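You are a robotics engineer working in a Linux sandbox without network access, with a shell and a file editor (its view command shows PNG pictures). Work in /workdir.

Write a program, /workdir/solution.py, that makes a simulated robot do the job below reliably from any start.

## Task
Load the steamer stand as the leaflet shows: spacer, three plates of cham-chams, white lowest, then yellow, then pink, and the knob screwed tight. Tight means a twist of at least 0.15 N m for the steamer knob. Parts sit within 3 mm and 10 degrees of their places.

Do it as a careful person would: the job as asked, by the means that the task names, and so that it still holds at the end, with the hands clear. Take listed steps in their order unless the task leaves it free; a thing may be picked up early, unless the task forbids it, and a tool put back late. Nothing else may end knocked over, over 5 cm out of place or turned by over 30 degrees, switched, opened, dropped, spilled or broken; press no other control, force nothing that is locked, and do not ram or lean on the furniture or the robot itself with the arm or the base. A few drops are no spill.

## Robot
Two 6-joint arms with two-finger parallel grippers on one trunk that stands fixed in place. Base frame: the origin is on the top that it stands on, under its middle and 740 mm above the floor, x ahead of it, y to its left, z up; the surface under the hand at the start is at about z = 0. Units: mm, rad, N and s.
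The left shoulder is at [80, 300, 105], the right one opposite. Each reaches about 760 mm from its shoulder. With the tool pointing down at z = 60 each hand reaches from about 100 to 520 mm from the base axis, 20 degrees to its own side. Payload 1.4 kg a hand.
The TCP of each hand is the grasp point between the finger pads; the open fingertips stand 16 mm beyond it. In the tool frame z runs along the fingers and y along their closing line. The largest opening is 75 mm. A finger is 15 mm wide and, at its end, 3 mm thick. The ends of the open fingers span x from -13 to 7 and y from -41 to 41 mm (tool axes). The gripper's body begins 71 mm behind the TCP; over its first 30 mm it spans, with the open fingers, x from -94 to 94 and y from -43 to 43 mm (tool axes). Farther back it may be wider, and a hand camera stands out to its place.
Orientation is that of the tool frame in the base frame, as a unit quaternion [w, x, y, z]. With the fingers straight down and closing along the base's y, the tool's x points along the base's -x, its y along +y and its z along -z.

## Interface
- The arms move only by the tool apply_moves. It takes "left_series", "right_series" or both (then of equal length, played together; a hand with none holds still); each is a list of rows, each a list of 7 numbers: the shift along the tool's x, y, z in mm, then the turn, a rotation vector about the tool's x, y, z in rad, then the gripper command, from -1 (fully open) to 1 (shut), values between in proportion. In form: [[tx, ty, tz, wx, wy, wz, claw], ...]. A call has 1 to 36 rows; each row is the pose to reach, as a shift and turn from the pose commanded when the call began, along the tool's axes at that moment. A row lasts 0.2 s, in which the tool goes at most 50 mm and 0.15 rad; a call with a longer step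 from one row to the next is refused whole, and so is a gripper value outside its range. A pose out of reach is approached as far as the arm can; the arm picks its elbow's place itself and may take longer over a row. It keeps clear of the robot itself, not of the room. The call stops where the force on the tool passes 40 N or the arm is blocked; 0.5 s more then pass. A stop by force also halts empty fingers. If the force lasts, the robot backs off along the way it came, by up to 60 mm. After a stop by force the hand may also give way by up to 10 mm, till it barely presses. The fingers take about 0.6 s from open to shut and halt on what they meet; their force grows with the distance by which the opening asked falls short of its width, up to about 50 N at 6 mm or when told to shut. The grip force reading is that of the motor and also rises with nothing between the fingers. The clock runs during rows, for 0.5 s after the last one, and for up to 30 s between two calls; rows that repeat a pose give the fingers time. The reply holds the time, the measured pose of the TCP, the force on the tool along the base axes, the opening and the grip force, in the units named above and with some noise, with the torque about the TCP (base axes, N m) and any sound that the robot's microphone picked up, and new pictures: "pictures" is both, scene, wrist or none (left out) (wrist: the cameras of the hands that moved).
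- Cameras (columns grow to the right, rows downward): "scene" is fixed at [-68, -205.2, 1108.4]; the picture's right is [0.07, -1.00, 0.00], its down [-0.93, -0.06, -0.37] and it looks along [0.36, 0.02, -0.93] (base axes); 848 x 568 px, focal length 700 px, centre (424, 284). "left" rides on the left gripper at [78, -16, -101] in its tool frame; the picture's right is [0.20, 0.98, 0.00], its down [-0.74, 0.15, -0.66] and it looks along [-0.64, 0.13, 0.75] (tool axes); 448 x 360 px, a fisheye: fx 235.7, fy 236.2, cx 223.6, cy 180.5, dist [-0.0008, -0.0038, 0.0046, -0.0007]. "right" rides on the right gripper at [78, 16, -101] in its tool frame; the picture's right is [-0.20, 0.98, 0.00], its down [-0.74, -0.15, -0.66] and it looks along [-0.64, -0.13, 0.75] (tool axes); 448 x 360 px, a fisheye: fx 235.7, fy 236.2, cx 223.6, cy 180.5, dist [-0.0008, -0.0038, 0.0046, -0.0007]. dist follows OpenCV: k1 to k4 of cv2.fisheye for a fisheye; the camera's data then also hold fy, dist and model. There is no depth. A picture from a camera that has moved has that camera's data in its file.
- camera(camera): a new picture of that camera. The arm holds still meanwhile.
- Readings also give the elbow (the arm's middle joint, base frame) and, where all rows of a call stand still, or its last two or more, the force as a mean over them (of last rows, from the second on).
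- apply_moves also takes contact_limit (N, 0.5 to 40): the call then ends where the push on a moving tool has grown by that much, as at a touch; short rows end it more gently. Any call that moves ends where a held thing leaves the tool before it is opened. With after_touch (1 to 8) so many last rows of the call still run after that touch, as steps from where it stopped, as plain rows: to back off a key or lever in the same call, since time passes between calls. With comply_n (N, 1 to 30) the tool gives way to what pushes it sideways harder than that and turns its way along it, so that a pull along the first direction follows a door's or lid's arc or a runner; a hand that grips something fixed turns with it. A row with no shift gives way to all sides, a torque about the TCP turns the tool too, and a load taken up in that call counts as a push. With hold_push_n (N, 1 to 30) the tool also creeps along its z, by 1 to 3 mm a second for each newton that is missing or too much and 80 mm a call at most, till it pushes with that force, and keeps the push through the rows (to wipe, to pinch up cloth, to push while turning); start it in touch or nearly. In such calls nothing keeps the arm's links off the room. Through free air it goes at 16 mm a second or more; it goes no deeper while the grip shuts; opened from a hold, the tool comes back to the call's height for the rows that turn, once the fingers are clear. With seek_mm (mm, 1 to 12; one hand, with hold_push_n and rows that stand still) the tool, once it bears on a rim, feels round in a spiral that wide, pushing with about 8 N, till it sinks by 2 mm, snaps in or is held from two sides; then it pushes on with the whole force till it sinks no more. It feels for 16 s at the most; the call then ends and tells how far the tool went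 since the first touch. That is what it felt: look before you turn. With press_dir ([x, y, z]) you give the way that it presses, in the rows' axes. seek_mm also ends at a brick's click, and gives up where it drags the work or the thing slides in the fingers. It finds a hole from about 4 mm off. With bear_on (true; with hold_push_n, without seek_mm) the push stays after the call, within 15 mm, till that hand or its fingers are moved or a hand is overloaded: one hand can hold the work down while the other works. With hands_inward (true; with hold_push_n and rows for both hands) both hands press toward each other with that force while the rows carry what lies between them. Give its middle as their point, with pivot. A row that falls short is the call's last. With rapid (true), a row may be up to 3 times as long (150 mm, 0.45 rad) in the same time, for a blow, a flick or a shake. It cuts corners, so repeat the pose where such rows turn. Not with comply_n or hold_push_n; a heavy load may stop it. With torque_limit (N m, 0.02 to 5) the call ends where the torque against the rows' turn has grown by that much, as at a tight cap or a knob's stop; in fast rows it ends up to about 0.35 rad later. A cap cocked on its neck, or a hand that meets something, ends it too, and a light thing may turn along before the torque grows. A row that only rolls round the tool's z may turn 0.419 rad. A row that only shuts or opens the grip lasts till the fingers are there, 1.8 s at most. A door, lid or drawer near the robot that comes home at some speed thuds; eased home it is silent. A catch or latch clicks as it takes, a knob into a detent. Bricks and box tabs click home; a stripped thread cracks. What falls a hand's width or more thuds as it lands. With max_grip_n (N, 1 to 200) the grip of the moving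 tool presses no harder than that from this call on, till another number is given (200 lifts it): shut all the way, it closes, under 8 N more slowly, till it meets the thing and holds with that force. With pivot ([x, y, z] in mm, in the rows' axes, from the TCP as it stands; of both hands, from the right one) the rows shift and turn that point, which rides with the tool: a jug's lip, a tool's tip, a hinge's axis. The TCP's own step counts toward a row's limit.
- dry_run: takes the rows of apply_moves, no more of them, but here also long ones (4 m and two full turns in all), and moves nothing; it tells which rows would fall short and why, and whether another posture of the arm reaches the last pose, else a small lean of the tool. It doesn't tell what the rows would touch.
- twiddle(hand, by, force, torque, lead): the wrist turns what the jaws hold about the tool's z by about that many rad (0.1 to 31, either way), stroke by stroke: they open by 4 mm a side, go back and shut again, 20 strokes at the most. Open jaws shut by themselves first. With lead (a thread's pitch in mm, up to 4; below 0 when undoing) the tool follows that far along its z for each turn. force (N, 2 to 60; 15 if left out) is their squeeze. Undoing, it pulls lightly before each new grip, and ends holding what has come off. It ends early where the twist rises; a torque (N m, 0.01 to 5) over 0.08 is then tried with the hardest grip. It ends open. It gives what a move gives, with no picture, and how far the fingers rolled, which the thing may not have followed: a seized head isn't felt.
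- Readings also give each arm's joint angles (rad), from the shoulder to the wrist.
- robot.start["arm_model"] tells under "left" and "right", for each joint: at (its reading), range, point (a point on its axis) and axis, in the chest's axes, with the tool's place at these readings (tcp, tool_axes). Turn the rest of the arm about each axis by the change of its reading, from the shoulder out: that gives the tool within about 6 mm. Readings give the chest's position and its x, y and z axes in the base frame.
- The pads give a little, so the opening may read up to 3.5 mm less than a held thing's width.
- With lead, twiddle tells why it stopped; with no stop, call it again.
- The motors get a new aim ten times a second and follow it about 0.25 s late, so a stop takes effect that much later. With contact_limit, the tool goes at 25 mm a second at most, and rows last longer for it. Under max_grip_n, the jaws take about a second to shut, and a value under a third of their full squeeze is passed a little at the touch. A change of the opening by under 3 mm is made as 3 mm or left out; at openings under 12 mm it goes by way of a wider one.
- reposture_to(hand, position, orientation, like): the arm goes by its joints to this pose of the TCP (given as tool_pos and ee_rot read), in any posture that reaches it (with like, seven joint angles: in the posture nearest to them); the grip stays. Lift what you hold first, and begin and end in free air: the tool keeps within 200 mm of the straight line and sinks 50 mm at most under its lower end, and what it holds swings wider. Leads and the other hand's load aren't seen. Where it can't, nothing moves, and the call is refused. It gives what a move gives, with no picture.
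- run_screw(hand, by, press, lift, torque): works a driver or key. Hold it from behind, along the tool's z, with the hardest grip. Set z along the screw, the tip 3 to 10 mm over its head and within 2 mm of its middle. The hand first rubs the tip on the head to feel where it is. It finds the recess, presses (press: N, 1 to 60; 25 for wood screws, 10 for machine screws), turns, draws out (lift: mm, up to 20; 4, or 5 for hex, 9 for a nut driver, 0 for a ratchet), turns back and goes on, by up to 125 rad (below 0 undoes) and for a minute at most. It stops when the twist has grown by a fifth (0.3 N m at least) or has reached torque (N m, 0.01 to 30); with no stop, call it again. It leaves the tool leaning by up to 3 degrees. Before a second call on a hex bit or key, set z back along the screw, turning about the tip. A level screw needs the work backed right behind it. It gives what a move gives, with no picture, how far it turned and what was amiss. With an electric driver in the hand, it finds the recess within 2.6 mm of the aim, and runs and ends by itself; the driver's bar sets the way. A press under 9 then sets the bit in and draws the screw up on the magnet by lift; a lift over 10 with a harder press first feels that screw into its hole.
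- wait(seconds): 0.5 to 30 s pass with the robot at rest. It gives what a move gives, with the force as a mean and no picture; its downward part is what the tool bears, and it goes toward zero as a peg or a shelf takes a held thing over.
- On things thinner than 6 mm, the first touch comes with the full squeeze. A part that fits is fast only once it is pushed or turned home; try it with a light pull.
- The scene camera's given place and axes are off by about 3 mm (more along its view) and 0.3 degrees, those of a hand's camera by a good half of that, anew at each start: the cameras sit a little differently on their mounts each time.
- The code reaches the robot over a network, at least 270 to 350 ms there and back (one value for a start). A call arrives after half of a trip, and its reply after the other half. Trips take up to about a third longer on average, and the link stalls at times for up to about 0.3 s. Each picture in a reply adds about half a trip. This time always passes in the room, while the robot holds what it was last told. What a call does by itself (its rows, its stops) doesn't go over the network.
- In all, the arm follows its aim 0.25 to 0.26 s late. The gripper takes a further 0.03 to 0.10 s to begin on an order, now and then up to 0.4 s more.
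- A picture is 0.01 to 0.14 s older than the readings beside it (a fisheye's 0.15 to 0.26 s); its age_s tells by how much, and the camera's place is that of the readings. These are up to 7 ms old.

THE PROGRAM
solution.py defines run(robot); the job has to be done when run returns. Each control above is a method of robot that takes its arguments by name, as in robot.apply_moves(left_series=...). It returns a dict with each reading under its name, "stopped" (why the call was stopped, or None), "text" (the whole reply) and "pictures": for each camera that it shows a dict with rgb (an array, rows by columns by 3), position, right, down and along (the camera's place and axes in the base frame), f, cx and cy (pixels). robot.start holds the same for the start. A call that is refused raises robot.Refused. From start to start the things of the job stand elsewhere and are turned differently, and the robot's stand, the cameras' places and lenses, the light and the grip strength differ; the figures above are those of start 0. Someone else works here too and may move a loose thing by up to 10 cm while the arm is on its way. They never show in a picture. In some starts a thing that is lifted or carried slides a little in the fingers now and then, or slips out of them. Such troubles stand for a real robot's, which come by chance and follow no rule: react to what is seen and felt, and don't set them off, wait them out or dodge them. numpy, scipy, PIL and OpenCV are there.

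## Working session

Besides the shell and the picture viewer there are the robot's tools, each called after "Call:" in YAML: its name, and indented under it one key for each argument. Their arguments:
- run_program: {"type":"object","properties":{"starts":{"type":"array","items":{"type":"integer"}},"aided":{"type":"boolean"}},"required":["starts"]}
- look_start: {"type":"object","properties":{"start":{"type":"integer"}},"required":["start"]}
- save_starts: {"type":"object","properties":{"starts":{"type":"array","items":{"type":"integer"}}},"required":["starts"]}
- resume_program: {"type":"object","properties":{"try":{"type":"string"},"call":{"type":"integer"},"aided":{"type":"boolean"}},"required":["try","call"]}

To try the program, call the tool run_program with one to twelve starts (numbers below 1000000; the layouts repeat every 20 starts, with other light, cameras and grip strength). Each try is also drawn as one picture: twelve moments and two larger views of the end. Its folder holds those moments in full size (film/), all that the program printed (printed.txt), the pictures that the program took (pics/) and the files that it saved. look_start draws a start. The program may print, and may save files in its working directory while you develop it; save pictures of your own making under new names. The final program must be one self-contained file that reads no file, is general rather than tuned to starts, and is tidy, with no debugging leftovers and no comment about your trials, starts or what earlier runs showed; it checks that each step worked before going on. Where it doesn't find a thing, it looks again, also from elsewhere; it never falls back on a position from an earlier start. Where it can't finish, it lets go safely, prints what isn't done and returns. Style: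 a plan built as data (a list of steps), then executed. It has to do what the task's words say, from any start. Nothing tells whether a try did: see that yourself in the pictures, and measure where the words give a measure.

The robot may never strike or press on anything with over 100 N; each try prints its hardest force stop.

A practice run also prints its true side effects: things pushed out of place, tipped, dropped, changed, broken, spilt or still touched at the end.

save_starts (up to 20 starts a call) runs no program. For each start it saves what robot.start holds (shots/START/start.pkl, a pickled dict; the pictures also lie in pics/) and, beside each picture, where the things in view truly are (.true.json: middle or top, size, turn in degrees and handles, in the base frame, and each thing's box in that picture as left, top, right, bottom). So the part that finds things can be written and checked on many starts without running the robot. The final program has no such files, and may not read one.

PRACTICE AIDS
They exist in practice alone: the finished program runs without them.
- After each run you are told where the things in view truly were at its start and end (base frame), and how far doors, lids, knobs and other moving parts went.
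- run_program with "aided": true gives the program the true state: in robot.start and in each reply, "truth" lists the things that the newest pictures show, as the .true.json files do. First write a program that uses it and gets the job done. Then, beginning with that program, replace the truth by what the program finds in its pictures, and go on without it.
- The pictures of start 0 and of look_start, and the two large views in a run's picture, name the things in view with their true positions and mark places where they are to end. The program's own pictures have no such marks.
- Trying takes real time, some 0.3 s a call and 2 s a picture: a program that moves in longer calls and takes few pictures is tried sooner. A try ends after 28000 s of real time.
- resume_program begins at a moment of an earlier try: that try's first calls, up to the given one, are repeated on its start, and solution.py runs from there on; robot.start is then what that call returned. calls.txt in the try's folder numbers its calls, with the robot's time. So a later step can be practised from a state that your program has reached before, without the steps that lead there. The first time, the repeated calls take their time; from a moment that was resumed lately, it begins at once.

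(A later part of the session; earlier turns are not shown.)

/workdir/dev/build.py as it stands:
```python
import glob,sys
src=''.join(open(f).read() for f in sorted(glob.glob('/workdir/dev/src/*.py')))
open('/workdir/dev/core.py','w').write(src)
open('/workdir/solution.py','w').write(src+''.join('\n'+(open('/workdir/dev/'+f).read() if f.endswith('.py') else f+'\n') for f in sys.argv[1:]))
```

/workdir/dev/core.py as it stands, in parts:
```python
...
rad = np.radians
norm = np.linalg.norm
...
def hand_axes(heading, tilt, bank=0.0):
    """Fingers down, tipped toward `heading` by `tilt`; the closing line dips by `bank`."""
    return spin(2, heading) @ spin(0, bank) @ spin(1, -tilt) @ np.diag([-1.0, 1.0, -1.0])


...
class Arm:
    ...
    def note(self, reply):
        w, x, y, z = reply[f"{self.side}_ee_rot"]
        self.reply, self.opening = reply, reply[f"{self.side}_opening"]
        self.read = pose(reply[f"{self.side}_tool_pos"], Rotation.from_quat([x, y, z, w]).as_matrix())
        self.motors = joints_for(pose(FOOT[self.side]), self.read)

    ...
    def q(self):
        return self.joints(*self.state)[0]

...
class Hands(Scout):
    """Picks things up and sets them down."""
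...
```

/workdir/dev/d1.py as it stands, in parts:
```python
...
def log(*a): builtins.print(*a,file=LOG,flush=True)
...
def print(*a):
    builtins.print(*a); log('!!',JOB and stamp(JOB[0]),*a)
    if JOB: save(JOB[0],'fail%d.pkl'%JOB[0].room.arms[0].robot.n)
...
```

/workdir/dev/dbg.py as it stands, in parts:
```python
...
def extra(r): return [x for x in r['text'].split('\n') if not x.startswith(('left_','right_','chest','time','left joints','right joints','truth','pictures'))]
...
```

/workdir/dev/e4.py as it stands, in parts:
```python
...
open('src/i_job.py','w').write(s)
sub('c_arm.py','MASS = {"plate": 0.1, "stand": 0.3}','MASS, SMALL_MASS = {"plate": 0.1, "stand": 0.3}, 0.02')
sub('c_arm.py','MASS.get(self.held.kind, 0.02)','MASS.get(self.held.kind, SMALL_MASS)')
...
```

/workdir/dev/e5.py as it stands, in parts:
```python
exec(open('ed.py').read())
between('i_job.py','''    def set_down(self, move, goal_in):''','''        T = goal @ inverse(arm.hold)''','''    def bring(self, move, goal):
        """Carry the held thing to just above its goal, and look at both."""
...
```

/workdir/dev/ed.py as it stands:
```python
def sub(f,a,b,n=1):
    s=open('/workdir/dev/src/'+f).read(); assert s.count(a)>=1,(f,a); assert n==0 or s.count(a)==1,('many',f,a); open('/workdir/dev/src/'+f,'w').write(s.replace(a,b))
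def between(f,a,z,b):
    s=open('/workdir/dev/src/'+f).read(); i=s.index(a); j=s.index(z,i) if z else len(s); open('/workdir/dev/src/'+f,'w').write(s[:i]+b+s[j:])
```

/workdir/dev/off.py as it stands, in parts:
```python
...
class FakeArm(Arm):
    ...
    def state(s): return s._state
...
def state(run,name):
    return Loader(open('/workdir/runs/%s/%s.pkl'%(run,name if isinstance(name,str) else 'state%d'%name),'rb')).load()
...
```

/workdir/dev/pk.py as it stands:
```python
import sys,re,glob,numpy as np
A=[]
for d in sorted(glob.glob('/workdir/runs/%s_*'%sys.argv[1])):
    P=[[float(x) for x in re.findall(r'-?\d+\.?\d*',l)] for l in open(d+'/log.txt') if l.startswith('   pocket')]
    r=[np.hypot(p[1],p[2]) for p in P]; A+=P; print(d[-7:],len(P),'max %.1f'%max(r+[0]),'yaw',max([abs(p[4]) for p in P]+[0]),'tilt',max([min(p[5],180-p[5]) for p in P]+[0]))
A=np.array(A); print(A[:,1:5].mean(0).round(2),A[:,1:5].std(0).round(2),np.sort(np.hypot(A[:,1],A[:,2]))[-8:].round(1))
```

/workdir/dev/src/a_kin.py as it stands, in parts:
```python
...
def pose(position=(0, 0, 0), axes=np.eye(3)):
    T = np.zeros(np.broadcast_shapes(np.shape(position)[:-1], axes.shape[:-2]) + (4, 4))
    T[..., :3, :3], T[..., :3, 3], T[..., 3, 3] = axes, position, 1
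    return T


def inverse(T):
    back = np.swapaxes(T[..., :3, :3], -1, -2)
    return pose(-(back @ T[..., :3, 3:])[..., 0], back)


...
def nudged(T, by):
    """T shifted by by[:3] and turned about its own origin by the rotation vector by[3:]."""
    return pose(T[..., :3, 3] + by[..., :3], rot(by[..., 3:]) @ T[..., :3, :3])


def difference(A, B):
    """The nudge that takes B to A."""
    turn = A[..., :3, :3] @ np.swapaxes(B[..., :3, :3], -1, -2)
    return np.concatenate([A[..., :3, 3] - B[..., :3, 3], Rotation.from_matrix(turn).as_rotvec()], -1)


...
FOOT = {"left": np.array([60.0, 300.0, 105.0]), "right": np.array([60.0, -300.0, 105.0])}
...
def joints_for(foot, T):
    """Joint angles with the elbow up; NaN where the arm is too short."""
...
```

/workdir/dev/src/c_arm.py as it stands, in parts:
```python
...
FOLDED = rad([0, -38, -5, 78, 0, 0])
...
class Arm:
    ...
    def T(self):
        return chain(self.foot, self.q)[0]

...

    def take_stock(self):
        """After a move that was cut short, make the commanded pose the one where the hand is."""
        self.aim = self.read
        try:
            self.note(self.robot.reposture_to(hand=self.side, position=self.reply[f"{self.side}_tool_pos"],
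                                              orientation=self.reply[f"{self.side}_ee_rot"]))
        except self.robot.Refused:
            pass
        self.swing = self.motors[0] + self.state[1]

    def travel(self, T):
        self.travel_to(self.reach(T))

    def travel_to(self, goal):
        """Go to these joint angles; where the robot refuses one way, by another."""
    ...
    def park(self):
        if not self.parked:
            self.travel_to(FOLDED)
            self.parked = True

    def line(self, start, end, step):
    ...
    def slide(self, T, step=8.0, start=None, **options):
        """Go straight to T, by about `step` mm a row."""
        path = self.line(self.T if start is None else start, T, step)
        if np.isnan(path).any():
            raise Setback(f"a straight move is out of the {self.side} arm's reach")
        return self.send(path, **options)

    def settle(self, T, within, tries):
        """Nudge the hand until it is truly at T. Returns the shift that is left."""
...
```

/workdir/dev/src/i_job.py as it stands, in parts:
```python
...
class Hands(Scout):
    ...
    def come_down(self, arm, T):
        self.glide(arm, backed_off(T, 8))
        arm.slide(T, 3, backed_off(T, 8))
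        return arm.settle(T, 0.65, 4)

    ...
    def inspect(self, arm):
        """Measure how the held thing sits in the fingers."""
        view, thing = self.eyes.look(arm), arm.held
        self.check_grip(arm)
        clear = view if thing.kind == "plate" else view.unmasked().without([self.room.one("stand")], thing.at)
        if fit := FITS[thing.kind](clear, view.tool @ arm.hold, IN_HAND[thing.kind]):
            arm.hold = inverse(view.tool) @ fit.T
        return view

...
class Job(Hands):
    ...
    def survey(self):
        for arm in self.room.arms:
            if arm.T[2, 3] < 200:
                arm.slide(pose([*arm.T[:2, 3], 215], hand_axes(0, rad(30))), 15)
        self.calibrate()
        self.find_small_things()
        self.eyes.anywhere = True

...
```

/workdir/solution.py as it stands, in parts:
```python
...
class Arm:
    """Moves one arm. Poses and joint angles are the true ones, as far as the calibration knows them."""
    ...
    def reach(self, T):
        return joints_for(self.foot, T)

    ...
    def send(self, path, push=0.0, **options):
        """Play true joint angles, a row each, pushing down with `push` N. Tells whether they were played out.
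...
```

```bash
cd /workdir/dev; python3 - <<'E'
import re,glob,numpy as np
for d in sorted(glob.glob('/workdir/runs/03[568]_*')):
    n=0
    for l in open(d+'/log.txt'):
        if ' take ' in l: t=l.strip(); n=0
        if l.startswith('== 10'): t='screw'; n=0
        if l.startswith('   down'):
            r=np.array(re.findall(r'-?\d+\.?\d*',l),float); n+=1
            if np.linalg.norm(r)>1.6: print(d[-2:],n,r,re.sub(r'\[[^\]]*\] take |cham-cham|\[ *-?\d+\. +-?\d+\. +-?\d+\. +-?\d+\.\]','',t)[:120])
E
```

```text
41 2 [ 0.4  0.7 -2.4] left spacer at [146. 312.   0.]  h41 t-25 b0 -> [208. 312.   0.] h78 t-25 b0 w18 cost 12.3 RELAY
41 1 [  1.4  -1.1 -14.4] right knob at [ 490. -809.   -0.]  h-3 t50 b0 -> [ 260. -208.    0.] h-47 t50 b0 w32 cost 7.4 RELAY
41 1 [  0.8  -1.6 -15.7] right knob at [ 491. -809.   -0.]  h-3 t50 b0 -> [ 260. -208.    0.] h-62 t50 b0 w32 cost 7.5 RELAY
56 2 [ 0.7  0.7 -1.7] left spacer at [130. 241.   0.]  h38 t-25 b0 -> [182. 208.   0.] h105 t-25 b0 w18 cost 10.4 RELAY
56 1 [-0.3  0.7 -3.1] left white  askew at [499. 150.  13.]  h-109 t-0 b0 -> [390.  52.  22.] h82 t-0 b0 w24 cost 4.7 RELAY
56 1 [ 0.2  0.2 -2.8] left pink  askew at [406. -15.  11.]  h50 t24 b8 -> [416.  52.  22.] h50 t24 b8 w24 cost 4.9 RELAY
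59 1 [ 0.8 -0.1 -1.8] left yellow  askew at [499. 210.  14.]  h96 t-0 b0 -> [442. 182.  22.] h77 t-0 b0 w24 cost 3.5 RELAY
59 1 [-3.1 -2.7 -9.1] left yellow  at [142. 334.  10.]  h86 t-15 b16 -> [208. 338.  10.] h-74 t-15 b16 w24 cost 21.8 RELAY
59 3 [-0.8  0.6 -2.2] left yellow  at [206. 338.  10.]  h46 t-0 b8 -> [387. 334.  88.] h-99 t-0 b8 w24 cost 0.4
59 1 [0.8 0.3 2.3] left plate at [445. 753.   0.]  h-23 t40 b0 -> [390. 379. 150.] h-16 t40 b0 w18 cost 0.4
62 1 [ 0.9  0.4 -3.3] right white  askew at [ 496. -177.   13.]  h91 t-0 b0 -> [ 442. -130.   22.] h-99 t-0 b0 w24 cost 5.2 RELAY
62 1 [ 0.7 -2.   1. ] left yellow  at [169. 142.  10.]  h74 t16 b0 -> [389.  72.  88.] h38 t16 b0 w24 cost 0.2
62 2 [ 0.4 -1.   1.2] left yellow  at [346. -82.  22.]  h-77 t8 b8 -> [346.  23.  88.] h-43 t8 b8 w24 cost 0.4
62 1 [ 0.1 -1.2  2.6] left yellow  at [ 337. -103.   22.]  h-4 t16 b0 -> [341. 115.  88.] h-54 t16 b0 w24 cost 0.7
62 2 [ 0.2 -1.   1.9] left yellow  at [ 337. -103.   22.]  h-4 t16 b0 -> [341. 115.  88.] h-54 t16 b0 w24 cost 0.7
62 1 [ 0.  -2.3  3. ] left pink  at [ 208. -208.   10.]  h-15 t24 b0 -> [389.  71. 128.] h38 t24 b0 w24 cost 0.9
62 2 [ 0.1 -1.3  2.3] left pink  at [ 208. -208.   10.]  h-15 t24 b0 -> [389.  71. 128.] h38 t24 b0 w24 cost 0.9
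62 1 [ 0.8 -2.2  2.2] left pink  askew at [462. -41.  11.]  h-109 t-0 b8 -> [ 338. -104.   22.] h-95 t-0 b8 w24 cost 4.4 RELAY
62 2 [ 0.6 -1.5  2.5] left pink  askew at [462. -41.  11.]  h-109 t-0 b8 -> [ 338. -104.   22.] h-95 t-0 b8 w24 cost 4.4 RELAY
62 1 [ 0.7 -2.   2.8] left pink  at [ 337. -102.   22.]  h-94 t16 b8 -> [341. 115. 128.] h-54 t16 b8 w24 cost 0.6
63 1 [1.5 0.6 1.3] right yellow  at [ 415. -182.   22.]  h-78 t32 b0 -> [400.  44.  88.] h37 t32 b0 w24 cost 1.3
63 1 [1.6 0.3 0.9] right pink  at [ 346. -275.   22.]  h-29 t32 b-8 -> [400.  44. 128.] h36 t32 b-8 w24 cost 1.7
63 1 [-1.6  0.3 -0.7] right pink  askew at [ 497. -173.   16.]  h92 t-0 b-8 -> [ 390. -130.   22.] h33 t-0 b-8 w24 cost 4.9 RELAY
64 1 [-0.4  0.8 -1.6] right white  askew at [ 337. -519.   12.]  h62 t-0 b8 -> [ 416. -468.   22.] h-35 t-0 b8 w24 cost 4.9 RELAY
64 1 [ 0.7  0.4 -4. ] right pink  askew at [ 298. -250.   13.]  h27 t24 b0 -> [ 286. -234.   10.] h89 t24 b0 w24 cost 3.9 RELAY
65 1 [ 1.   0.6 -1.3] right white  askew at [407. -46.  12.]  h-29 t16 b-8 -> [ 338. -182.   22.] h-68 t16 b-8 w24 cost 1.1 RELAY
65 2 [ 0.1 -0.5 -2.8] right white  at [ 511. -155.   12.]  h-5 t40 b0 -> [ 416. -208.   22.] h-103 t-36 b-0 w46 cost 9.3 RELAY
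65 1 [0.7 0.1 1.7] left yellow  askew at [503. -89.  13.]  h27 t32 b-8 -> [ 442. -104.   22.] h32 t32 b-8 w24 cost 5.2 RELAY
65 1 [ 0.2  0.5 -1.7] left pink  at [ 206. -208.   10.]  h30 t24 b0 -> [405.  73. 128.] h40 t24 b0 w24 cost 1.1
66 1 [-0.2 -0.5  1.6] left pink  at [203. -90.  10.]  h-39 t24 b0 -> [287.  77. 128.] h32 t24 b0 w24 cost 0.4
66 1 [-1.4  0.2 -2.9] right pink  at [260. -44.  12.]  h127 t-24 b8 -> [208. -52.  10.] h-89 t-24 b8 w24 cost 13.1 RELAY
67 1 [ 0.7 -0.3 -2.3] right white  askew at [ 269. -414.   13.]  h10 t-0 b0 -> [ 260. -442.   10.] h95 t-0 b0 w24 cost 3.7 RELAY
69 1 [ 0.4  0.1 -3.3] left yellow  askew at [461.  81.  12.]  h-11 t8 b0 -> [312.  26.  22.] h-103 t8 b0 w24 cost 0.7 RELAY
69 1 [ 0.9 -0.5 -2.1] left yellow  askew at [345.  88.  11.]  h67 t-0 b-8 -> [338. -26.  22.] h110 t-0 b-8 w24 cost 0.8 RELAY
69 1 [ 0.9  0.1 -6.4] right pink  askew at [ 487. -156.   12.]  h85 t-0 b-8 -> [ 390. -130.   22.] h32 t-0 b-8 w24 cost 17.4 RELAY
69 1 [-0.1 -0.3 -4. ] right pink  askew at [ 487. -156.   12.]  h89 t-0 b0 -> [ 338. -130.   22.] h14 t-0 b0 w24 cost 18.0 RELAY
70 2 [0.9 0.8 1.4] left pink  at [314.  50.  22.]  h10 t-0 b-16 -> [401. 349. 128.] h81 t-0 b-16 w24 cost 1.6
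70 1 [ 0.4 -1.6 -0. ] left knob at [156. 189.  -0.]  h56 t35 b0 -> [401. 303. 150.] h5 t35 b0 w32 cost 0.1
71 1 [ 1.1 -1.2  1.3] left yellow  at [322. -24.  10.]  h-67 t-0 b0 -> [379. 132.  88.] h117 t-0 b0 w24 cost 2.1
71 1 [-0.9 -0.5 -2.3] right pink  askew at [443. -50.  17.]  h-91 t-8 b8 -> [ 390. -104.   22.] h-60 t-8 b8 w24 cost 4.4 RELAY
71 1 [ 0.9 -1.1  1.6] left pink  at [ 393. -110.   22.]  h17 t24 b0 -> [424.  85. 128.] h29 t24 b0 w24 cost 1.2
73 1 [ 1.3  0.2 -2.4] right yellow  askew at [ 455. -515.   11.]  h30 t16 b8 -> [ 416. -468.   22.] h-5 t16 b8 w24 cost 4.2 RELAY
73 1 [ 0.6 -0.9  1.2] right yellow  at [ 416. -468.   22.]  h-4 t-0 b8 -> [ 410. -162.   88.] h-107 t-0 b8 w24 cost 0.4
73 1 [ 0.5  0.2 -1.7] right pink  askew at [ 229. -420.   11.]  h-77 t-0 b8 -> [ 208. -416.   10.] h113 t-0 b8 w24 cost 4.0 RELAY
75 1 [ 0.2  0.4 -2. ] right yellow  askew at [272. -43.  12.]  h-27 t24 b-8 -> [234.   0.  10.] h91 t24 b-8 w24 cost 4.2 RELAY
75 1 [-0.6 -0.2 -2.5] right yellow  askew at [ 497. -192.   13.]  h106 t-24 b8 -> [ 338. -104.   22.] h-65 t-24 b8 w24 cost 5.0 RELAY
77 2 [-1.9  0.6 -4.3] right white  at [ 304. -431.   22.]  h-36 t38 b16 -> [ 177. -186.   49.] h37 t38 b16 w24 cost 4.0
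78 1 [ 0.6 -0.1 -1.6] right pink  askew at [ 444. -250.   11.]  h29 t-0 b-8 -> [ 442. -312.   22.] h32 t-0 b-8 w24 cost 4.8 RELAY
```

```bash
cd /workdir/dev; cat > e6.py <<'E'
exec(open('ed.py').read())
sub('i_job.py','''            arm.hold = inverse(view.tool) @ fit.T
''','''            change = difference(inverse(view.tool) @ fit.T, arm.hold)
            trust = np.interp(norm(change[:3]), (1.5, 3), (0.4, 1)) if thing.kind == "sweet" else 1
            arm.hold = nudged(arm.hold, trust * change)
''')
E
python3 e6.py; grep -n "def difference" -A8 src/a_kin.py; grep -n "def nudged" -A5 src/a_kin.py; cat > d2.py <<'E'
def _settle(self,T,within,tries):
    goal=aim=self.reach(T); cmd=lambda:joints_for(pose(FOOT[self.side]),self.aim)
    log('   settle',self.side)
    for attempt in range(9):
        miss=difference(T,self.T); log('     ',miss[:3].round(1),'e',np.degrees(goal-self.q).round(2),'c-m',np.degrees(cmd()-self.motors).round(2))
        if attempt==8 or norm(miss*[1,1,.6,30,30,20])<within: return miss[:3]
        aim=aim+.15*(goal-self.q); self.send([aim])
Arm.settle=_settle
E
grep "^== " ../runs/036_start62/log.txt; python3 build.py dbg.py d1.py d2.py "RESUME=('036_start62',6,$(grep '^== 6' ../runs/036_start62/log.txt | sed 's/.*\[\([0-9]*\) .*/\1/')); STOP=7"; tail -1 ../solution.py
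```

```text
71:def difference(A, B):
72-    """The nudge that takes B to A."""
73-    turn = A[..., :3, :3] @ np.swapaxes(B[..., :3, :3], -1, -2)
74-    return np.concatenate([A[..., :3, 3] - B[..., :3, 3], Rotation.from_matrix(turn).as_rotvec()], -1)
75-
76-
77-def yaw_of(T):
78-    return np.arctan2(T[..., 1, 0], T[..., 0, 0])
79-
66:def nudged(T, by):
67-    """T shifted by by[:3] and turned about its own origin by the rotation vector by[3:]."""
68-    return pose(T[..., :3, 3] + by[..., :3], rot(by[..., 3:]) @ T[..., :3, :3])
69-
70-
71-def difference(A, B):
== 0 [0 v0 t0] find the parts
== 1 [51 v21 t160] put the spacer on the stand
== 2 [83 v27 t234] clear the space round the stand
== 3 [83 v27 t234] put plate 1 on the stand
== 4 [117 v33 t316] lay the white cham-chams in it
== 5 [263 v59 t636] put plate 2 on the stand
== 6 [298 v65 t716] lay the yellow cham-chams in it
== 7 [413 v83 t938] put plate 3 on the stand
== 8 [448 v89 t1007] lay the pink cham-chams in it
RESUME=('036_start62',6,298); STOP=7
```

Call:
resume_program:
  try: "036_start62"
  call: 298
  aided: true

```text
start 62: the program ran to its end; ended at 952 s after 133 calls; force stops 0; side effects: none; picture: runs/039_start62/film.png
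truly, at the start (base frame, mm): steamer stand middle [343.0, 70.0, 84.0], turned -91.0 degrees; spacer sleeve middle [238.0, 18.0, 12.0], turned 56.0 degrees; steamer plate middle [338.0, 289.0, 20.0], turned -13.0 degrees; white cham-cham middle [498.0, -177.0, 10.0], turned 104.0 degrees; white cham-cham middle [145.0, -31.0, 10.0], turned 27.0 degrees; white cham-cham middle [294.0, -27.0, 10.0], turned -176.0 degrees; steamer plate middle [418.0, 510.0, 20.0], turned -156.0 degrees; yellow cham-cham middle [506.0, -270.0, 10.0], turned -170.0 degrees; yellow cham-cham middle [289.0, -231.0, 22.0], turned 16.0 degrees; yellow cham-cham middle [169.0, 144.0, 10.0], turned 18.0 degrees; yellow cham-cham middle [346.0, -82.0, 22.0], turned 49.0 degrees; steamer plate middle [577.0, 246.0, 20.0], turned -81.0 degrees; pink cham-cham middle [442.0, -210.0, 22.0], turned -106.0 degrees; pink cham-cham middle [211.0, -296.0, 10.0], turned 17.0 degrees; pink cham-cham middle [380.0, -205.0, 22.0], turned -151.0 degrees; pink cham-cham middle [463.0, -41.0, 10.0], turned -149.0 degrees
truly, at the end (base frame, mm): steamer stand middle [344.0, 70.0, 84.0], turned -91.0 degrees; steamer plate middle [390.0, 313.0, 20.0], turned -14.0 degrees; white cham-cham middle [341.0, 115.0, 48.0], turned -87.0 degrees; white cham-cham middle [347.0, 24.0, 49.0], turned -86.0 degrees; white cham-cham middle [297.0, 68.0, 48.0], turned -178.0 degrees; steamer plate middle [343.0, 70.0, 95.0], turned -177.0 degrees; yellow cham-cham middle [340.0, 117.0, 88.0], turned -87.0 degrees; yellow cham-cham middle [297.0, 67.0, 88.0], turned 3.0 degrees; yellow cham-cham middle [389.0, 73.0, 88.0], turned 4.0 degrees; yellow cham-cham middle [345.0, 25.0, 89.0], turned 93.0 degrees; steamer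 plate middle [344.0, 70.0, 55.0], turned -87.0 degrees; pink cham-cham middle [442.0, -210.0, 22.0], turned -106.0 degrees; pink cham-cham middle [211.0, -296.0, 10.0], turned 17.0 degrees; pink cham-cham middle [380.0, -205.0, 22.0], turned -151.0 degrees; pink cham-cham middle [463.0, -41.0, 10.0], turned -149.0 degrees; steamer knob middle [238.0, 78.0, 16.0], turned -51.0 degrees
```

```bash
cd /workdir/runs; d=$(ls -d 039*); grep -v "in hand\|opening\|down" $d/log.txt | sed 's/  */ /g' | cut -c1-130 | head -70
```

```text
== 6 [298 v0 t0] lay the yellow cham-chams in it
[298 v0 t0] take left yellow cham-cham at [169. 142. 10.] [ 0. -54. -34. -49.] h74 t16 b0 -> [389. 72. 88.] h38 t16 b0 w24 cost 0.
 settle left
 [ 0.9 -2.9 0.6] e [-0.1 0.43 -0.42 -0.19 -0.09 -0.35] c-m [-0.39 0.6 -0.23 -0.33 -0.25 -0.51]
 [ 0.8 -3. 1.7] e [-0.06 0.09 -0.47 -0.07 -0.19 -0.15] c-m [-0.23 0.33 -0.73 -0.24 -0.37 -0.37]
 [ 0.3 -2.1 1.3] e [-0.06 -0.13 -0.23 -0.09 -0.19 -0.19] c-m [-0.27 0.13 -0.56 -0.27 -0.39 -0.42]
 [ 0.2 -1.5 0.6] e [-0.13 0.17 -0.26 0.03 -0.04 -0.4 ] c-m [-0.57 0.06 -0.62 -0.16 -0.27 -0.67]
 [-0. -1.2 0.7] e [-0.13 0.03 -0.19 0.05 -0.06 -0.21] c-m [-0.4 0.29 -0.59 -0.02 -0.3 -0.53]
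 [-0. -1.2 0.7] e [-0.13 0.03 -0.19 0.05 -0.06 -0.21] c-m [-0.42 0.29 -0.62 0.06 -0.31 -0.56]
 [ 0.1 -1.1 1. ] e [-0.08 -0.01 -0.24 0.11 -0.07 -0.1 ] c-m [-0.33 0.26 -0.69 0.14 -0.33 -0.48]
 [ 0.1 -1. 1. ] e [-0.07 -0.03 -0.22 0.12 -0.07 -0.08] c-m [-0.33 0.23 -0.71 0.24 -0.34 -0.48]
 [ 1.1 -1.4 0.9] e [ 0.1 0.04 -0.23 -0.14 -0.02 0.11] c-m [-0.17 0.27 -0.76 0.01 -0.3 -0.3 ]
 settle left
 [ 0.5 -2.4 3.1] e [-0.12 -0.05 -0.6 0.23 -0.16 -0.49] c-m [-0.28 -0.16 -0.43 0.07 -0.32 -0.65]
 [ 0.8 -2.5 2.1] e [-0.11 0.02 -0.47 0.03 -0.17 -0.48] c-m [-0.29 -0.19 -0.81 0.19 -0.36 -0.71]
 [ 0.7 -2.2 2. ] e [-0.08 -0.04 -0.36 -0.02 -0.18 -0.45] c-m [-0.27 -0.07 -0.77 0.15 -0.39 -0.76]
 [ 0.8 -1.6 1.5] e [-0.06 -0.02 -0.29 -0.09 -0.15 0.04] c-m [-0.26 -0.22 -0.75 -0.03 -0.39 -0.33]
 [-0.3 -0.6 1.1] e [-0.06 0.13 -0.43 0.39 -0.1 0.06] c-m [-0.34 -0.02 -0.93 0.25 -0.36 -0.3 ]
 [-0.4 -0.4 1.5] e [ 0. 0.01 -0.37 0.36 -0.22 0.18] c-m [-0.22 0.29 -0.93 0.57 -0.5 -0.18]
 [ 0.6 -1. 0.9] e [ 0. 0.01 -0.2 -0.01 -0.1 -0.29] c-m [-0.26 0.01 -0.82 0.25 -0.41 -0.43]
 [ 0.8 -0.3 0.7] e [ 0.13 0.05 -0.21 0.02 -0.23 -0.02] c-m [-0.05 0.05 -0.87 0.28 -0.56 -0.4 ]
 [ 0.7 -0.9 0.4] e [-0.03 0.12 -0.24 0. 0.01 -0.17] c-m [-0.1 0.24 -0.93 0.27 -0.35 -0.55]
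[329 v3 t763] take left yellow cham-cham at [346. -82. 22.] [ 0. -83. -53. -51.] h-77 t8 b8 -> [346. 24. 88.] h-43 t8 b8 w24 cost 
 settle left
 [ 0.6 -3.2 3. ] e [-0.04 0.04 -0.72 0.07 -0.27 -0.25] c-m [ 0.01 0.41 -0.52 -0.08 -0.43 -0.37]
 [ 0.6 -2.6 3.6] e [-0.04 0.01 -0.81 0.3 -0.17 -0.2 ] c-m [ 0.09 0.12 -1.12 0.46 -0.37 -0.4 ]
 [ 0.9 -2.4 3.4] e [-0.04 0.09 -0.89 0.41 -0.06 -0.02] c-m [-0.22 0.14 -1.32 0.61 -0.29 -0.25]
 [ 0.7 -2.2 3.4] e [-0.04 0.04 -0.81 0.38 -0.07 0.01] c-m [-0.16 0.33 -1.37 0.64 -0.3 -0.22]
 [ 0.6 -2.1 3. ] e [-0.04 0.01 -0.67 0.27 -0.07 0.03] c-m [-0.2 0.2 -1.35 0.59 -0.32 -0.19]
 [ 0.2 -1.1 1. ] e [-0.04 -0.05 -0.11 -0.12 -0.04 -0.08] c-m [-0.24 0.06 -0.89 0.24 -0.3 -0.25]
 [ 0.6 -0.3 1. ] e [-0.04 0.05 -0.28 0.17 0.21 -0.02] c-m [-0.28 -0.02 -1.08 0.51 -0.04 -0.25]
 [ 0.4 -0.7 1.3] e [-0.04 0.12 -0.48 0.31 0.1 -0.01] c-m [-0.25 0.32 -1.32 0.68 0.19 -0.25]
 [ 0.6 -0.8 0.9] e [ 0.12 0.08 -0.34 0.14 -0.29 0.08] c-m [-0.08 0.49 -1.26 0.56 -0.24 -0.17]
 settle left
 [ 1.3 -2.7 2.3] e [ 0.14 0.33 -1.03 0.35 -0.59 0.08] c-m [ 0.3 0.6 -0.86 0.19 -0.73 0.24]
 [ 1.2 -2.9 3. ] e [-0. 0.13 -0.87 0.18 -0.32 0.04] c-m [ 0.18 0.45 -1.27 0.37 -0.54 0.22]
 [ 0.4 -1.7 1.7] e [-0.03 0.05 -0.48 0.12 -0.22 -0.05] c-m [ 0.05 0.39 -1.01 0.33 -0.49 0.13]
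 [ 0.3 -1.8 1.9] e [-0.03 0.05 -0.52 0.16 -0.24 0.03] c-m [ 0.05 0.39 -1.12 0.39 -0.54 -0.04]
 [ 0.3 -1.7 1.9] e [-0.03 0.03 -0.49 0.15 -0.24 0.02] c-m [-0.06 0.38 -1.17 0.41 -0.58 0.17]
 [ 0.6 -0.6 1.7] e [-0.03 -0.06 -0.28 0.06 0.14 -0.22] c-m [-0.1 0.28 -1.03 0.33 -0.23 -0.09]
 [ 0.1 -1.1 1.4] e [-0.03 0.04 -0.38 0.15 -0.11 -0.17] c-m [-0.08 0.13 -1.17 0.44 -0.46 -0.33]
 [ 1. -1.5 2.3] e [-0.03 -0.08 -0.39 -0.05 0.03 -0.16] c-m [-0.01 0.27 -1.24 0.26 -0.34 -0.35]
 [ 1. -1.1 1.9] e [-0.03 0.09 -0.53 0.17 0.11 -0.06] c-m [-0.11 0.1 -1.44 0.47 -0.25 -0.28]
[365 v8 t827] take right yellow cham-cham at [ 289. -231. 22.] [ 0. -54. -44. -12.] h-2 t24 b0 -> [297. 67. 88.] h-54 t24 b0 w24 c
 settle right
 [ 0.2 0.5 -0.4] e [ 0.02 0.05 0.09 -0.21 0.02 0.35] c-m [-0.12 0.23 0.3 -0.36 0.18 0.21]
 settle right
 [ 0.4 0.1 -1.5] e [-0. -0.12 0.57 -0.63 -0.06 -0.23] c-m [-0. -0.17 0.74 -0.8 -0.16 -0.07]
 [ 0.1 0.4 -0.3] e [-0. 0.15 -0.16 0.02 0.09 -0.21] c-m [-0.16 -0.28 0.09 -0.24 -0.11 -0.41]
[381 v11 t857] take right yellow cham-cham askew at [ 506. -269. 11.] [0. 0. 0. 0.] h6 t24 b0 -> [ 338. -104. 22.] h85 t24 b0 w24 
 settle right
 [ 0.3 0.3 -0.9] e [ 0. 0.11 0.06 -0.19 0.13 -0.14] c-m [-0.13 0.45 0.27 -0.33 -0.02 0.02]
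 [ 0.6 -0.6 0.2] e [ 0. -0.02 0.03 -0.16 -0.27 0.15] c-m [ 0.03 0.31 0.22 -0.34 -0.1 -0.03]
 [ 0.3 -0.4 0.2] e [ 0. -0.07 0.1 -0.17 -0.1 -0.15] c-m [ 0.03 -0.07 0.22 -0.37 -0.28 0.01]
 settle right
 [-0.3 0.5 0.5] e [ 0.09 -0.03 -0.08 0.14 0.01 -0.22] c-m [-0.04 0.21 0.08 0.04 -0.04 -0.36]
 [0. 0.4 0.5] e [ 0.09 -0. -0.13 0.13 -0.08 -0.13] c-m [ 0.19 -0.15 -0.37 0.32 -0.01 -0.32]
 v13 put [ 336.9 -103.1 22. ] [ 25. -15. -8. -9.] TRUE [ 337. -104. 22.] y-60 t0
[399 v14 t895] take left yellow cham-cham at [ 337. -103. 22.] [ 0. -40. -33. -34.] h-5 t16 b0 -> [340. 115. 88.] h-54 t16 b0 w24 
 settle left
 [ 1.3 -3.3 6. ] e [-0.02 0.39 -2.02 1.23 -0.16 0.04] c-m [-0.18 0.78 -1.81 1.08 -0.31 -0.12]
 [ 1.7 -3.6 5.5] e [-0.01 0.41 -1.92 1. -0.07 -0.19] c-m [-0.08 0.85 -2.43 1.34 -0.26 -0.06]
 [ 0.8 -2.6 3.6] e [-0.01 0.33 -1.38 0.75 -0.18 -0.13] c-m [-0.09 0.83 -2.17 1.24 -0.38 -0.31]
 [ 0.8 -2.6 3.4] e [-0.01 0.33 -1.32 0.7 -0.19 -0.11] c-m [-0.06 0.88 -2.33 1.3 -0.41 -0.31]
 [ 0.4 -2. 2.1] e [-0.01 0.15 -0.7 0.25 -0.18 -0.13] c-m [-0.1 0.75 -1.9 0.96 -0.44 -0.34]
 [ 0.4 -1.5 1.6] e [-0.01 0.1 -0.51 0.17 -0.06 -0.17] c-m [-0.15 0.73 -1.82 0.91 -0.35 -0.4 ]
 [-0.4 -0.8 0.6] e [-0.01 -0.25 0.33 -0.38 -0.18 -0.14] c-m [-0.05 0.39 -1.06 0.39 -0.47 -0.4 ]
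 [ 0.3 -0.7 1. ] e [-0.01 -0.35 0.42 -0.54 0.04 -0.14] c-m [-0.2 -0.21 -0.91 0.17 -0.27 -0.43]
 [-0.9 0.4 -1. ] e [-0.01 0.23 -0.2 0.34 -0.21 0.26] c-m [ 0.01 0. -1.47 0.68 -0.53 -0.04]
 settle left
```

```bash
cd /workdir/dev; cat >> d2.py <<'E'
_take=Hands.take
def _t(s,m):
    a=m.arm
    if not hasattr(a,'synced'):
        a.synced=1; before=a.read; d0=difference(a.aim,a.read); q=Rotation.from_matrix(a.aim[:3,:3]).as_quat()
        r=a.robot.reposture_to(hand=a.side,position=a.aim[:3,3].tolist(),orientation=[q[3],*q[:3]]); a.note(r); log('SYNC',a.side,d0*[1,1,1,57,57,57],'moved',difference(a.read,before)*[1,1,1,57,57,57],extra(r))
    _take(s,m)
Hands.take=_t
E
python3 build.py dbg.py d1.py d2.py "RESUME=('036_start62',6,298); STOP=7"; for r in 036_start62 036_start63 036_start65 038_start71 038_start70; do python3 - $r <<'E'
import sys
exec(open('/workdir/dev/off.py').read())
j=state(sys.argv[1],0)
for a in j.room.arms: print(sys.argv[1],a.side,a.reply[a.side+'_tool_pos'],a.reply[a.side+'_ee_rot'])
E
done
```

```text
036_start62 left [398.0, 296.3, 118.2] [-0.005, 0.0, 1.0, -0.003]
036_start62 right [397.2, -296.7, 122.3] [-0.011, -0.001, 1.0, 0.003]
036_start63 left [396.4, 296.4, 116.4] [-0.008, 0.0, 1.0, -0.003]
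036_start63 right [396.4, -296.4, 122.1] [-0.013, 0.0, 1.0, 0.003]
036_start65 left [397.3, 296.6, 107.6] [-0.006, 0.0, 1.0, -0.003]
036_start65 right [395.2, -297.2, 126.9] [-0.012, -0.008, 1.0, 0.003]
038_start71 left [396.0, 296.9, 117.0] [-0.009, -0.001, 1.0, -0.002]
038_start71 right [396.3, -297.1, 121.9] [-0.013, 0.0, 1.0, 0.001]
038_start70 left [396.3, 296.7, 117.0] [-0.008, 0.0, 1.0, -0.002]
038_start70 right [396.4, -296.6, 122.4] [-0.013, 0.001, 1.0, 0.003]
```

Call:
resume_program:
  try: "036_start62"
  call: 298
  aided: true

```text
start 62: the program ran to its end; ended at 915 s after 97 calls; force stops 0; side effects: none; picture: runs/040_start62/film.png
truly, at the start (base frame, mm): steamer stand middle [343.0, 70.0, 84.0], turned -91.0 degrees; spacer sleeve middle [238.0, 18.0, 12.0], turned 56.0 degrees; steamer plate middle [338.0, 289.0, 20.0], turned -13.0 degrees; white cham-cham middle [498.0, -177.0, 10.0], turned 104.0 degrees; white cham-cham middle [145.0, -31.0, 10.0], turned 27.0 degrees; white cham-cham middle [294.0, -27.0, 10.0], turned -176.0 degrees; steamer plate middle [418.0, 510.0, 20.0], turned -156.0 degrees; yellow cham-cham middle [506.0, -270.0, 10.0], turned -170.0 degrees; yellow cham-cham middle [289.0, -231.0, 22.0], turned 16.0 degrees; yellow cham-cham middle [169.0, 144.0, 10.0], turned 18.0 degrees; yellow cham-cham middle [346.0, -82.0, 22.0], turned 49.0 degrees; steamer plate middle [577.0, 246.0, 20.0], turned -81.0 degrees; pink cham-cham middle [442.0, -210.0, 22.0], turned -106.0 degrees; pink cham-cham middle [211.0, -296.0, 10.0], turned 17.0 degrees; pink cham-cham middle [380.0, -205.0, 22.0], turned -151.0 degrees; pink cham-cham middle [463.0, -41.0, 10.0], turned -149.0 degrees
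truly, at the end (base frame, mm): steamer stand middle [344.0, 70.0, 84.0], turned -91.0 degrees; steamer plate middle [390.0, 313.0, 20.0], turned -14.0 degrees; white cham-cham middle [341.0, 115.0, 48.0], turned -87.0 degrees; white cham-cham middle [347.0, 24.0, 49.0], turned -86.0 degrees; white cham-cham middle [297.0, 68.0, 48.0], turned -178.0 degrees; steamer plate middle [343.0, 70.0, 95.0], turned -177.0 degrees; yellow cham-cham middle [341.0, 116.0, 88.0], turned -87.0 degrees; yellow cham-cham middle [297.0, 68.0, 88.0], turned 3.0 degrees; yellow cham-cham middle [390.0, 73.0, 88.0], turned 3.0 degrees; yellow cham-cham middle [346.0, 24.0, 89.0], turned 93.0 degrees; steamer plate middle [344.0, 70.0, 55.0], turned -87.0 degrees; pink cham-cham middle [442.0, -210.0, 22.0], turned -106.0 degrees; pink cham-cham middle [211.0, -296.0, 10.0], turned 17.0 degrees; pink cham-cham middle [380.0, -205.0, 22.0], turned -151.0 degrees; pink cham-cham middle [463.0, -41.0, 10.0], turned -149.0 degrees; steamer knob middle [238.0, 78.0, 16.0], turned -51.0 degrees
```

```bash
cd /workdir/runs; d=$(ls -d 040*); grep -v "in hand\|opening\|down" $d/log.txt | sed 's/  */ /g' | cut -c1-170 | head -40
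```

```text
== 6 [298 v0 t0] lay the yellow cham-chams in it
SYNC left [ 0.46 -2.83 2.63 -0.31 0.05 -0.07] moved [ 0.4 -1.6 2.9 -0.09 -0.03 -0.13] []
[299 v0 t717] take left yellow cham-cham at [169. 142. 10.] [ 0. -54. -34. -49.] h74 t16 b0 -> [389. 72. 88.] h38 t16 b0 w24 cost 0.2
 settle left
 [ 0.1 -0.2 -0.1] e [-0.1 0.02 0.02 -0.03 0.11 -0.29] c-m [-0.14 0.19 0.21 -0.17 -0.03 -0.45]
 settle left
 [ 0.4 -0.2 -0.2] e [ 0. 0.16 -0.18 0.08 0.03 -0.04] c-m [-0.04 -0.23 -0.01 -0.08 0.06 -0.2 ]
[314 v3 t747] take left yellow cham-cham at [346. -82. 22.] [ 0. -83. -53. -51.] h-77 t8 b8 -> [346. 24. 88.] h-43 t8 b8 w24 cost 0.4
 settle left
 [0.1 0.1 0.2] e [ 0.02 0.05 -0.14 0.15 0.01 0.01] c-m [ 0.13 0.42 0.07 0.01 -0.15 -0.11]
 settle left
 [-0.9 -0.8 0.4] e [-0.21 0.02 -0.11 0.14 0.06 0.02] c-m [-0.05 0.11 0.06 -0.02 -0.07 0.18]
 [-0.6 -1. 0.1] e [-0.13 0. -0.04 -0.04 -0.08 -0. ] c-m [-0.31 0.01 -0.3 0.12 0.12 0.05]
 [-0.3 0.4 -0.9] e [ 0.05 0.04 0.13 -0.01 -0.14 0.1 ] c-m [-0.15 -0. -0.08 -0.06 -0.27 0.11]
 [0.8 0.3 0.4] e [ 0.05 -0.07 0.05 -0.14 0.18 -0.17] c-m [-0.18 -0. 0.21 -0.13 0.03 0.02]
 [-0.1 0.3 0.3] e [ 0.05 -0.02 -0.05 0.11 -0.1 0.08] c-m [ 0.1 -0.26 0.05 -0.05 0.09 -0.08]
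SYNC right [ 1.57 1.59 1.29 0.26 -0.64 0.04] moved [0.1 0.1 0. 0. 0. 0. ] []
[339 v8 t800] take right yellow cham-cham at [ 290. -231. 22.] [ 0. -49. -40. -23.] h-1 t24 b0 -> [297. 67. 88.] h-54 t24 b0 w24 cost 1.0
 settle right
 [0.4 0.8 0. ] e [ 0.12 0.35 -0.27 0.11 -0.03 0.26] c-m [ 0.23 0.53 -0.07 -0.04 -0.06 0.24]
 [0.7 0.1 1.2] e [-0.06 -0.08 -0.19 0.1 0. 0.13] c-m [ 0.11 0.15 -0.43 0.27 -0.08 0.33]
 [ 0.7 -0.4 1. ] e [-0.06 -0.09 -0.14 0.09 -0.12 -0.03] c-m [ 0.02 -0.16 -0.41 0.27 -0.14 0.19]
 [0.2 0.8 0.9] e [-0.06 -0.19 -0.03 -0. 0.39 -0.29] c-m [-0.23 -0.32 -0.33 0.2 0.21 -0.17]
 [-0.1 -0.1 0.3] e [ 0.1 -0.21 0.1 -0.04 -0.21 0.16] c-m [-0.05 -0.39 -0.19 0.11 -0.01 0.01]
 settle right
 [-0.2 -0.6 -1.6] e [-0. -0.16 0.61 -0.43 0. -0.13] c-m [-0.02 -0.57 0.77 -0.6 -0.19 0.03]
 [ 0.3 -0.1 0. ] e [-0. -0.02 0.04 -0.06 -0.1 -0.05] c-m [-0.03 -0.46 0.3 -0.3 -0.13 -0.23]
[359 v11 t834] take right yellow cham-cham askew at [ 505. -269. 12.] [0. 0. 0. 0.] h6 t24 b0 -> [ 338. -104. 22.] h85 t24 b0 w24 cost 4.4 RELAY
 settle right
 [0.1 0.7 0.1] e [ 0.15 -0.02 0. -0.03 -0.14 -0.02] c-m [ 0.03 0.32 0.21 -0.18 -0.1 -0.16]
 [0.2 0.6 0.2] e [ 0.06 -0.09 0.13 -0.19 0.02 0.15] c-m [ 0.24 -0.14 0.14 -0.27 -0.17 0.09]
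 [0.5 0.2 0.2] e [ 0. -0.04 0.04 -0.16 0.04 0.1 ] c-m [ 0.19 -0.33 0.27 -0.34 0.02 0.28]
 settle right
 [ 0.5 0.4 -0.3] e [-0.03 0.24 -0.23 0.08 0.07 0.12] c-m [-0.02 0.48 -0.07 -0.02 0.27 -0.02]
 v13 put [ 336.3 -102.7 22. ] [ 25. -12. -7. -13.] TRUE [ 337. -103. 22.] y-60 t0
[376 v14 t871] take left yellow cham-cham at [ 336. -103. 22.] [ 0. -37. -32. -38.] h-4 t16 b0 -> [341. 115. 88.] h-54 t16 b0 w24 cost 0.7
 settle left
 [-0.8 -0.5 1.6] e [-0.07 -0.08 -0.23 0.28 -0.15 0.09] c-m [-0.27 -0.27 -0.02 0.14 -0.09 -0.05]
 [-0.2 0.1 0.9] e [ 0.02 -0.05 -0.11 0.18 -0.01 -0.28] c-m [-0.14 -0.31 -0.35 0.37 -0.19 -0.1 ]
 settle left
```

```bash
cd /workdir/dev; cat > e7.py <<'E'
exec(open('ed.py').read())
between('c_arm.py','''    def take_stock(self):''','''    def travel(self, T):''','''    def take_stock(self):
        """Make the commanded pose, from which all rows count, exactly the one where the hand is read."""
        self.aim, side = self.read, self.side
        with contextlib.suppress(self.robot.Refused):
            self.note(self.robot.reposture_to(hand=side, position=self.reply[f"{side}_tool_pos"],
                                              orientation=self.reply[f"{side}_ee_rot"]))
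        self.swing = self.motors[0] + self.state[1]

''')
sub('c_arm.py','''            self.travel_to(FOLDED)
''','''            self.travel_to(FOLDED)
            self.take_stock()
''')
sub('i_job.py','''            if arm.T[2, 3] < 200:
                arm.slide(pose([*arm.T[:2, 3], 215], hand_axes(0, rad(30))), 15)
''','''            if arm.T[2, 3] < 200:
                arm.slide(pose([*arm.T[:2, 3], 215], hand_axes(0, rad(30))), 15)
            arm.take_stock()
''')
sub('i_job.py','return arm.settle(T, 0.65, 4)','return arm.settle(T, 0.6, 5)')
E
python3 e7.py; python3 build.py dbg.py d1.py
```

```text
(no output)
```

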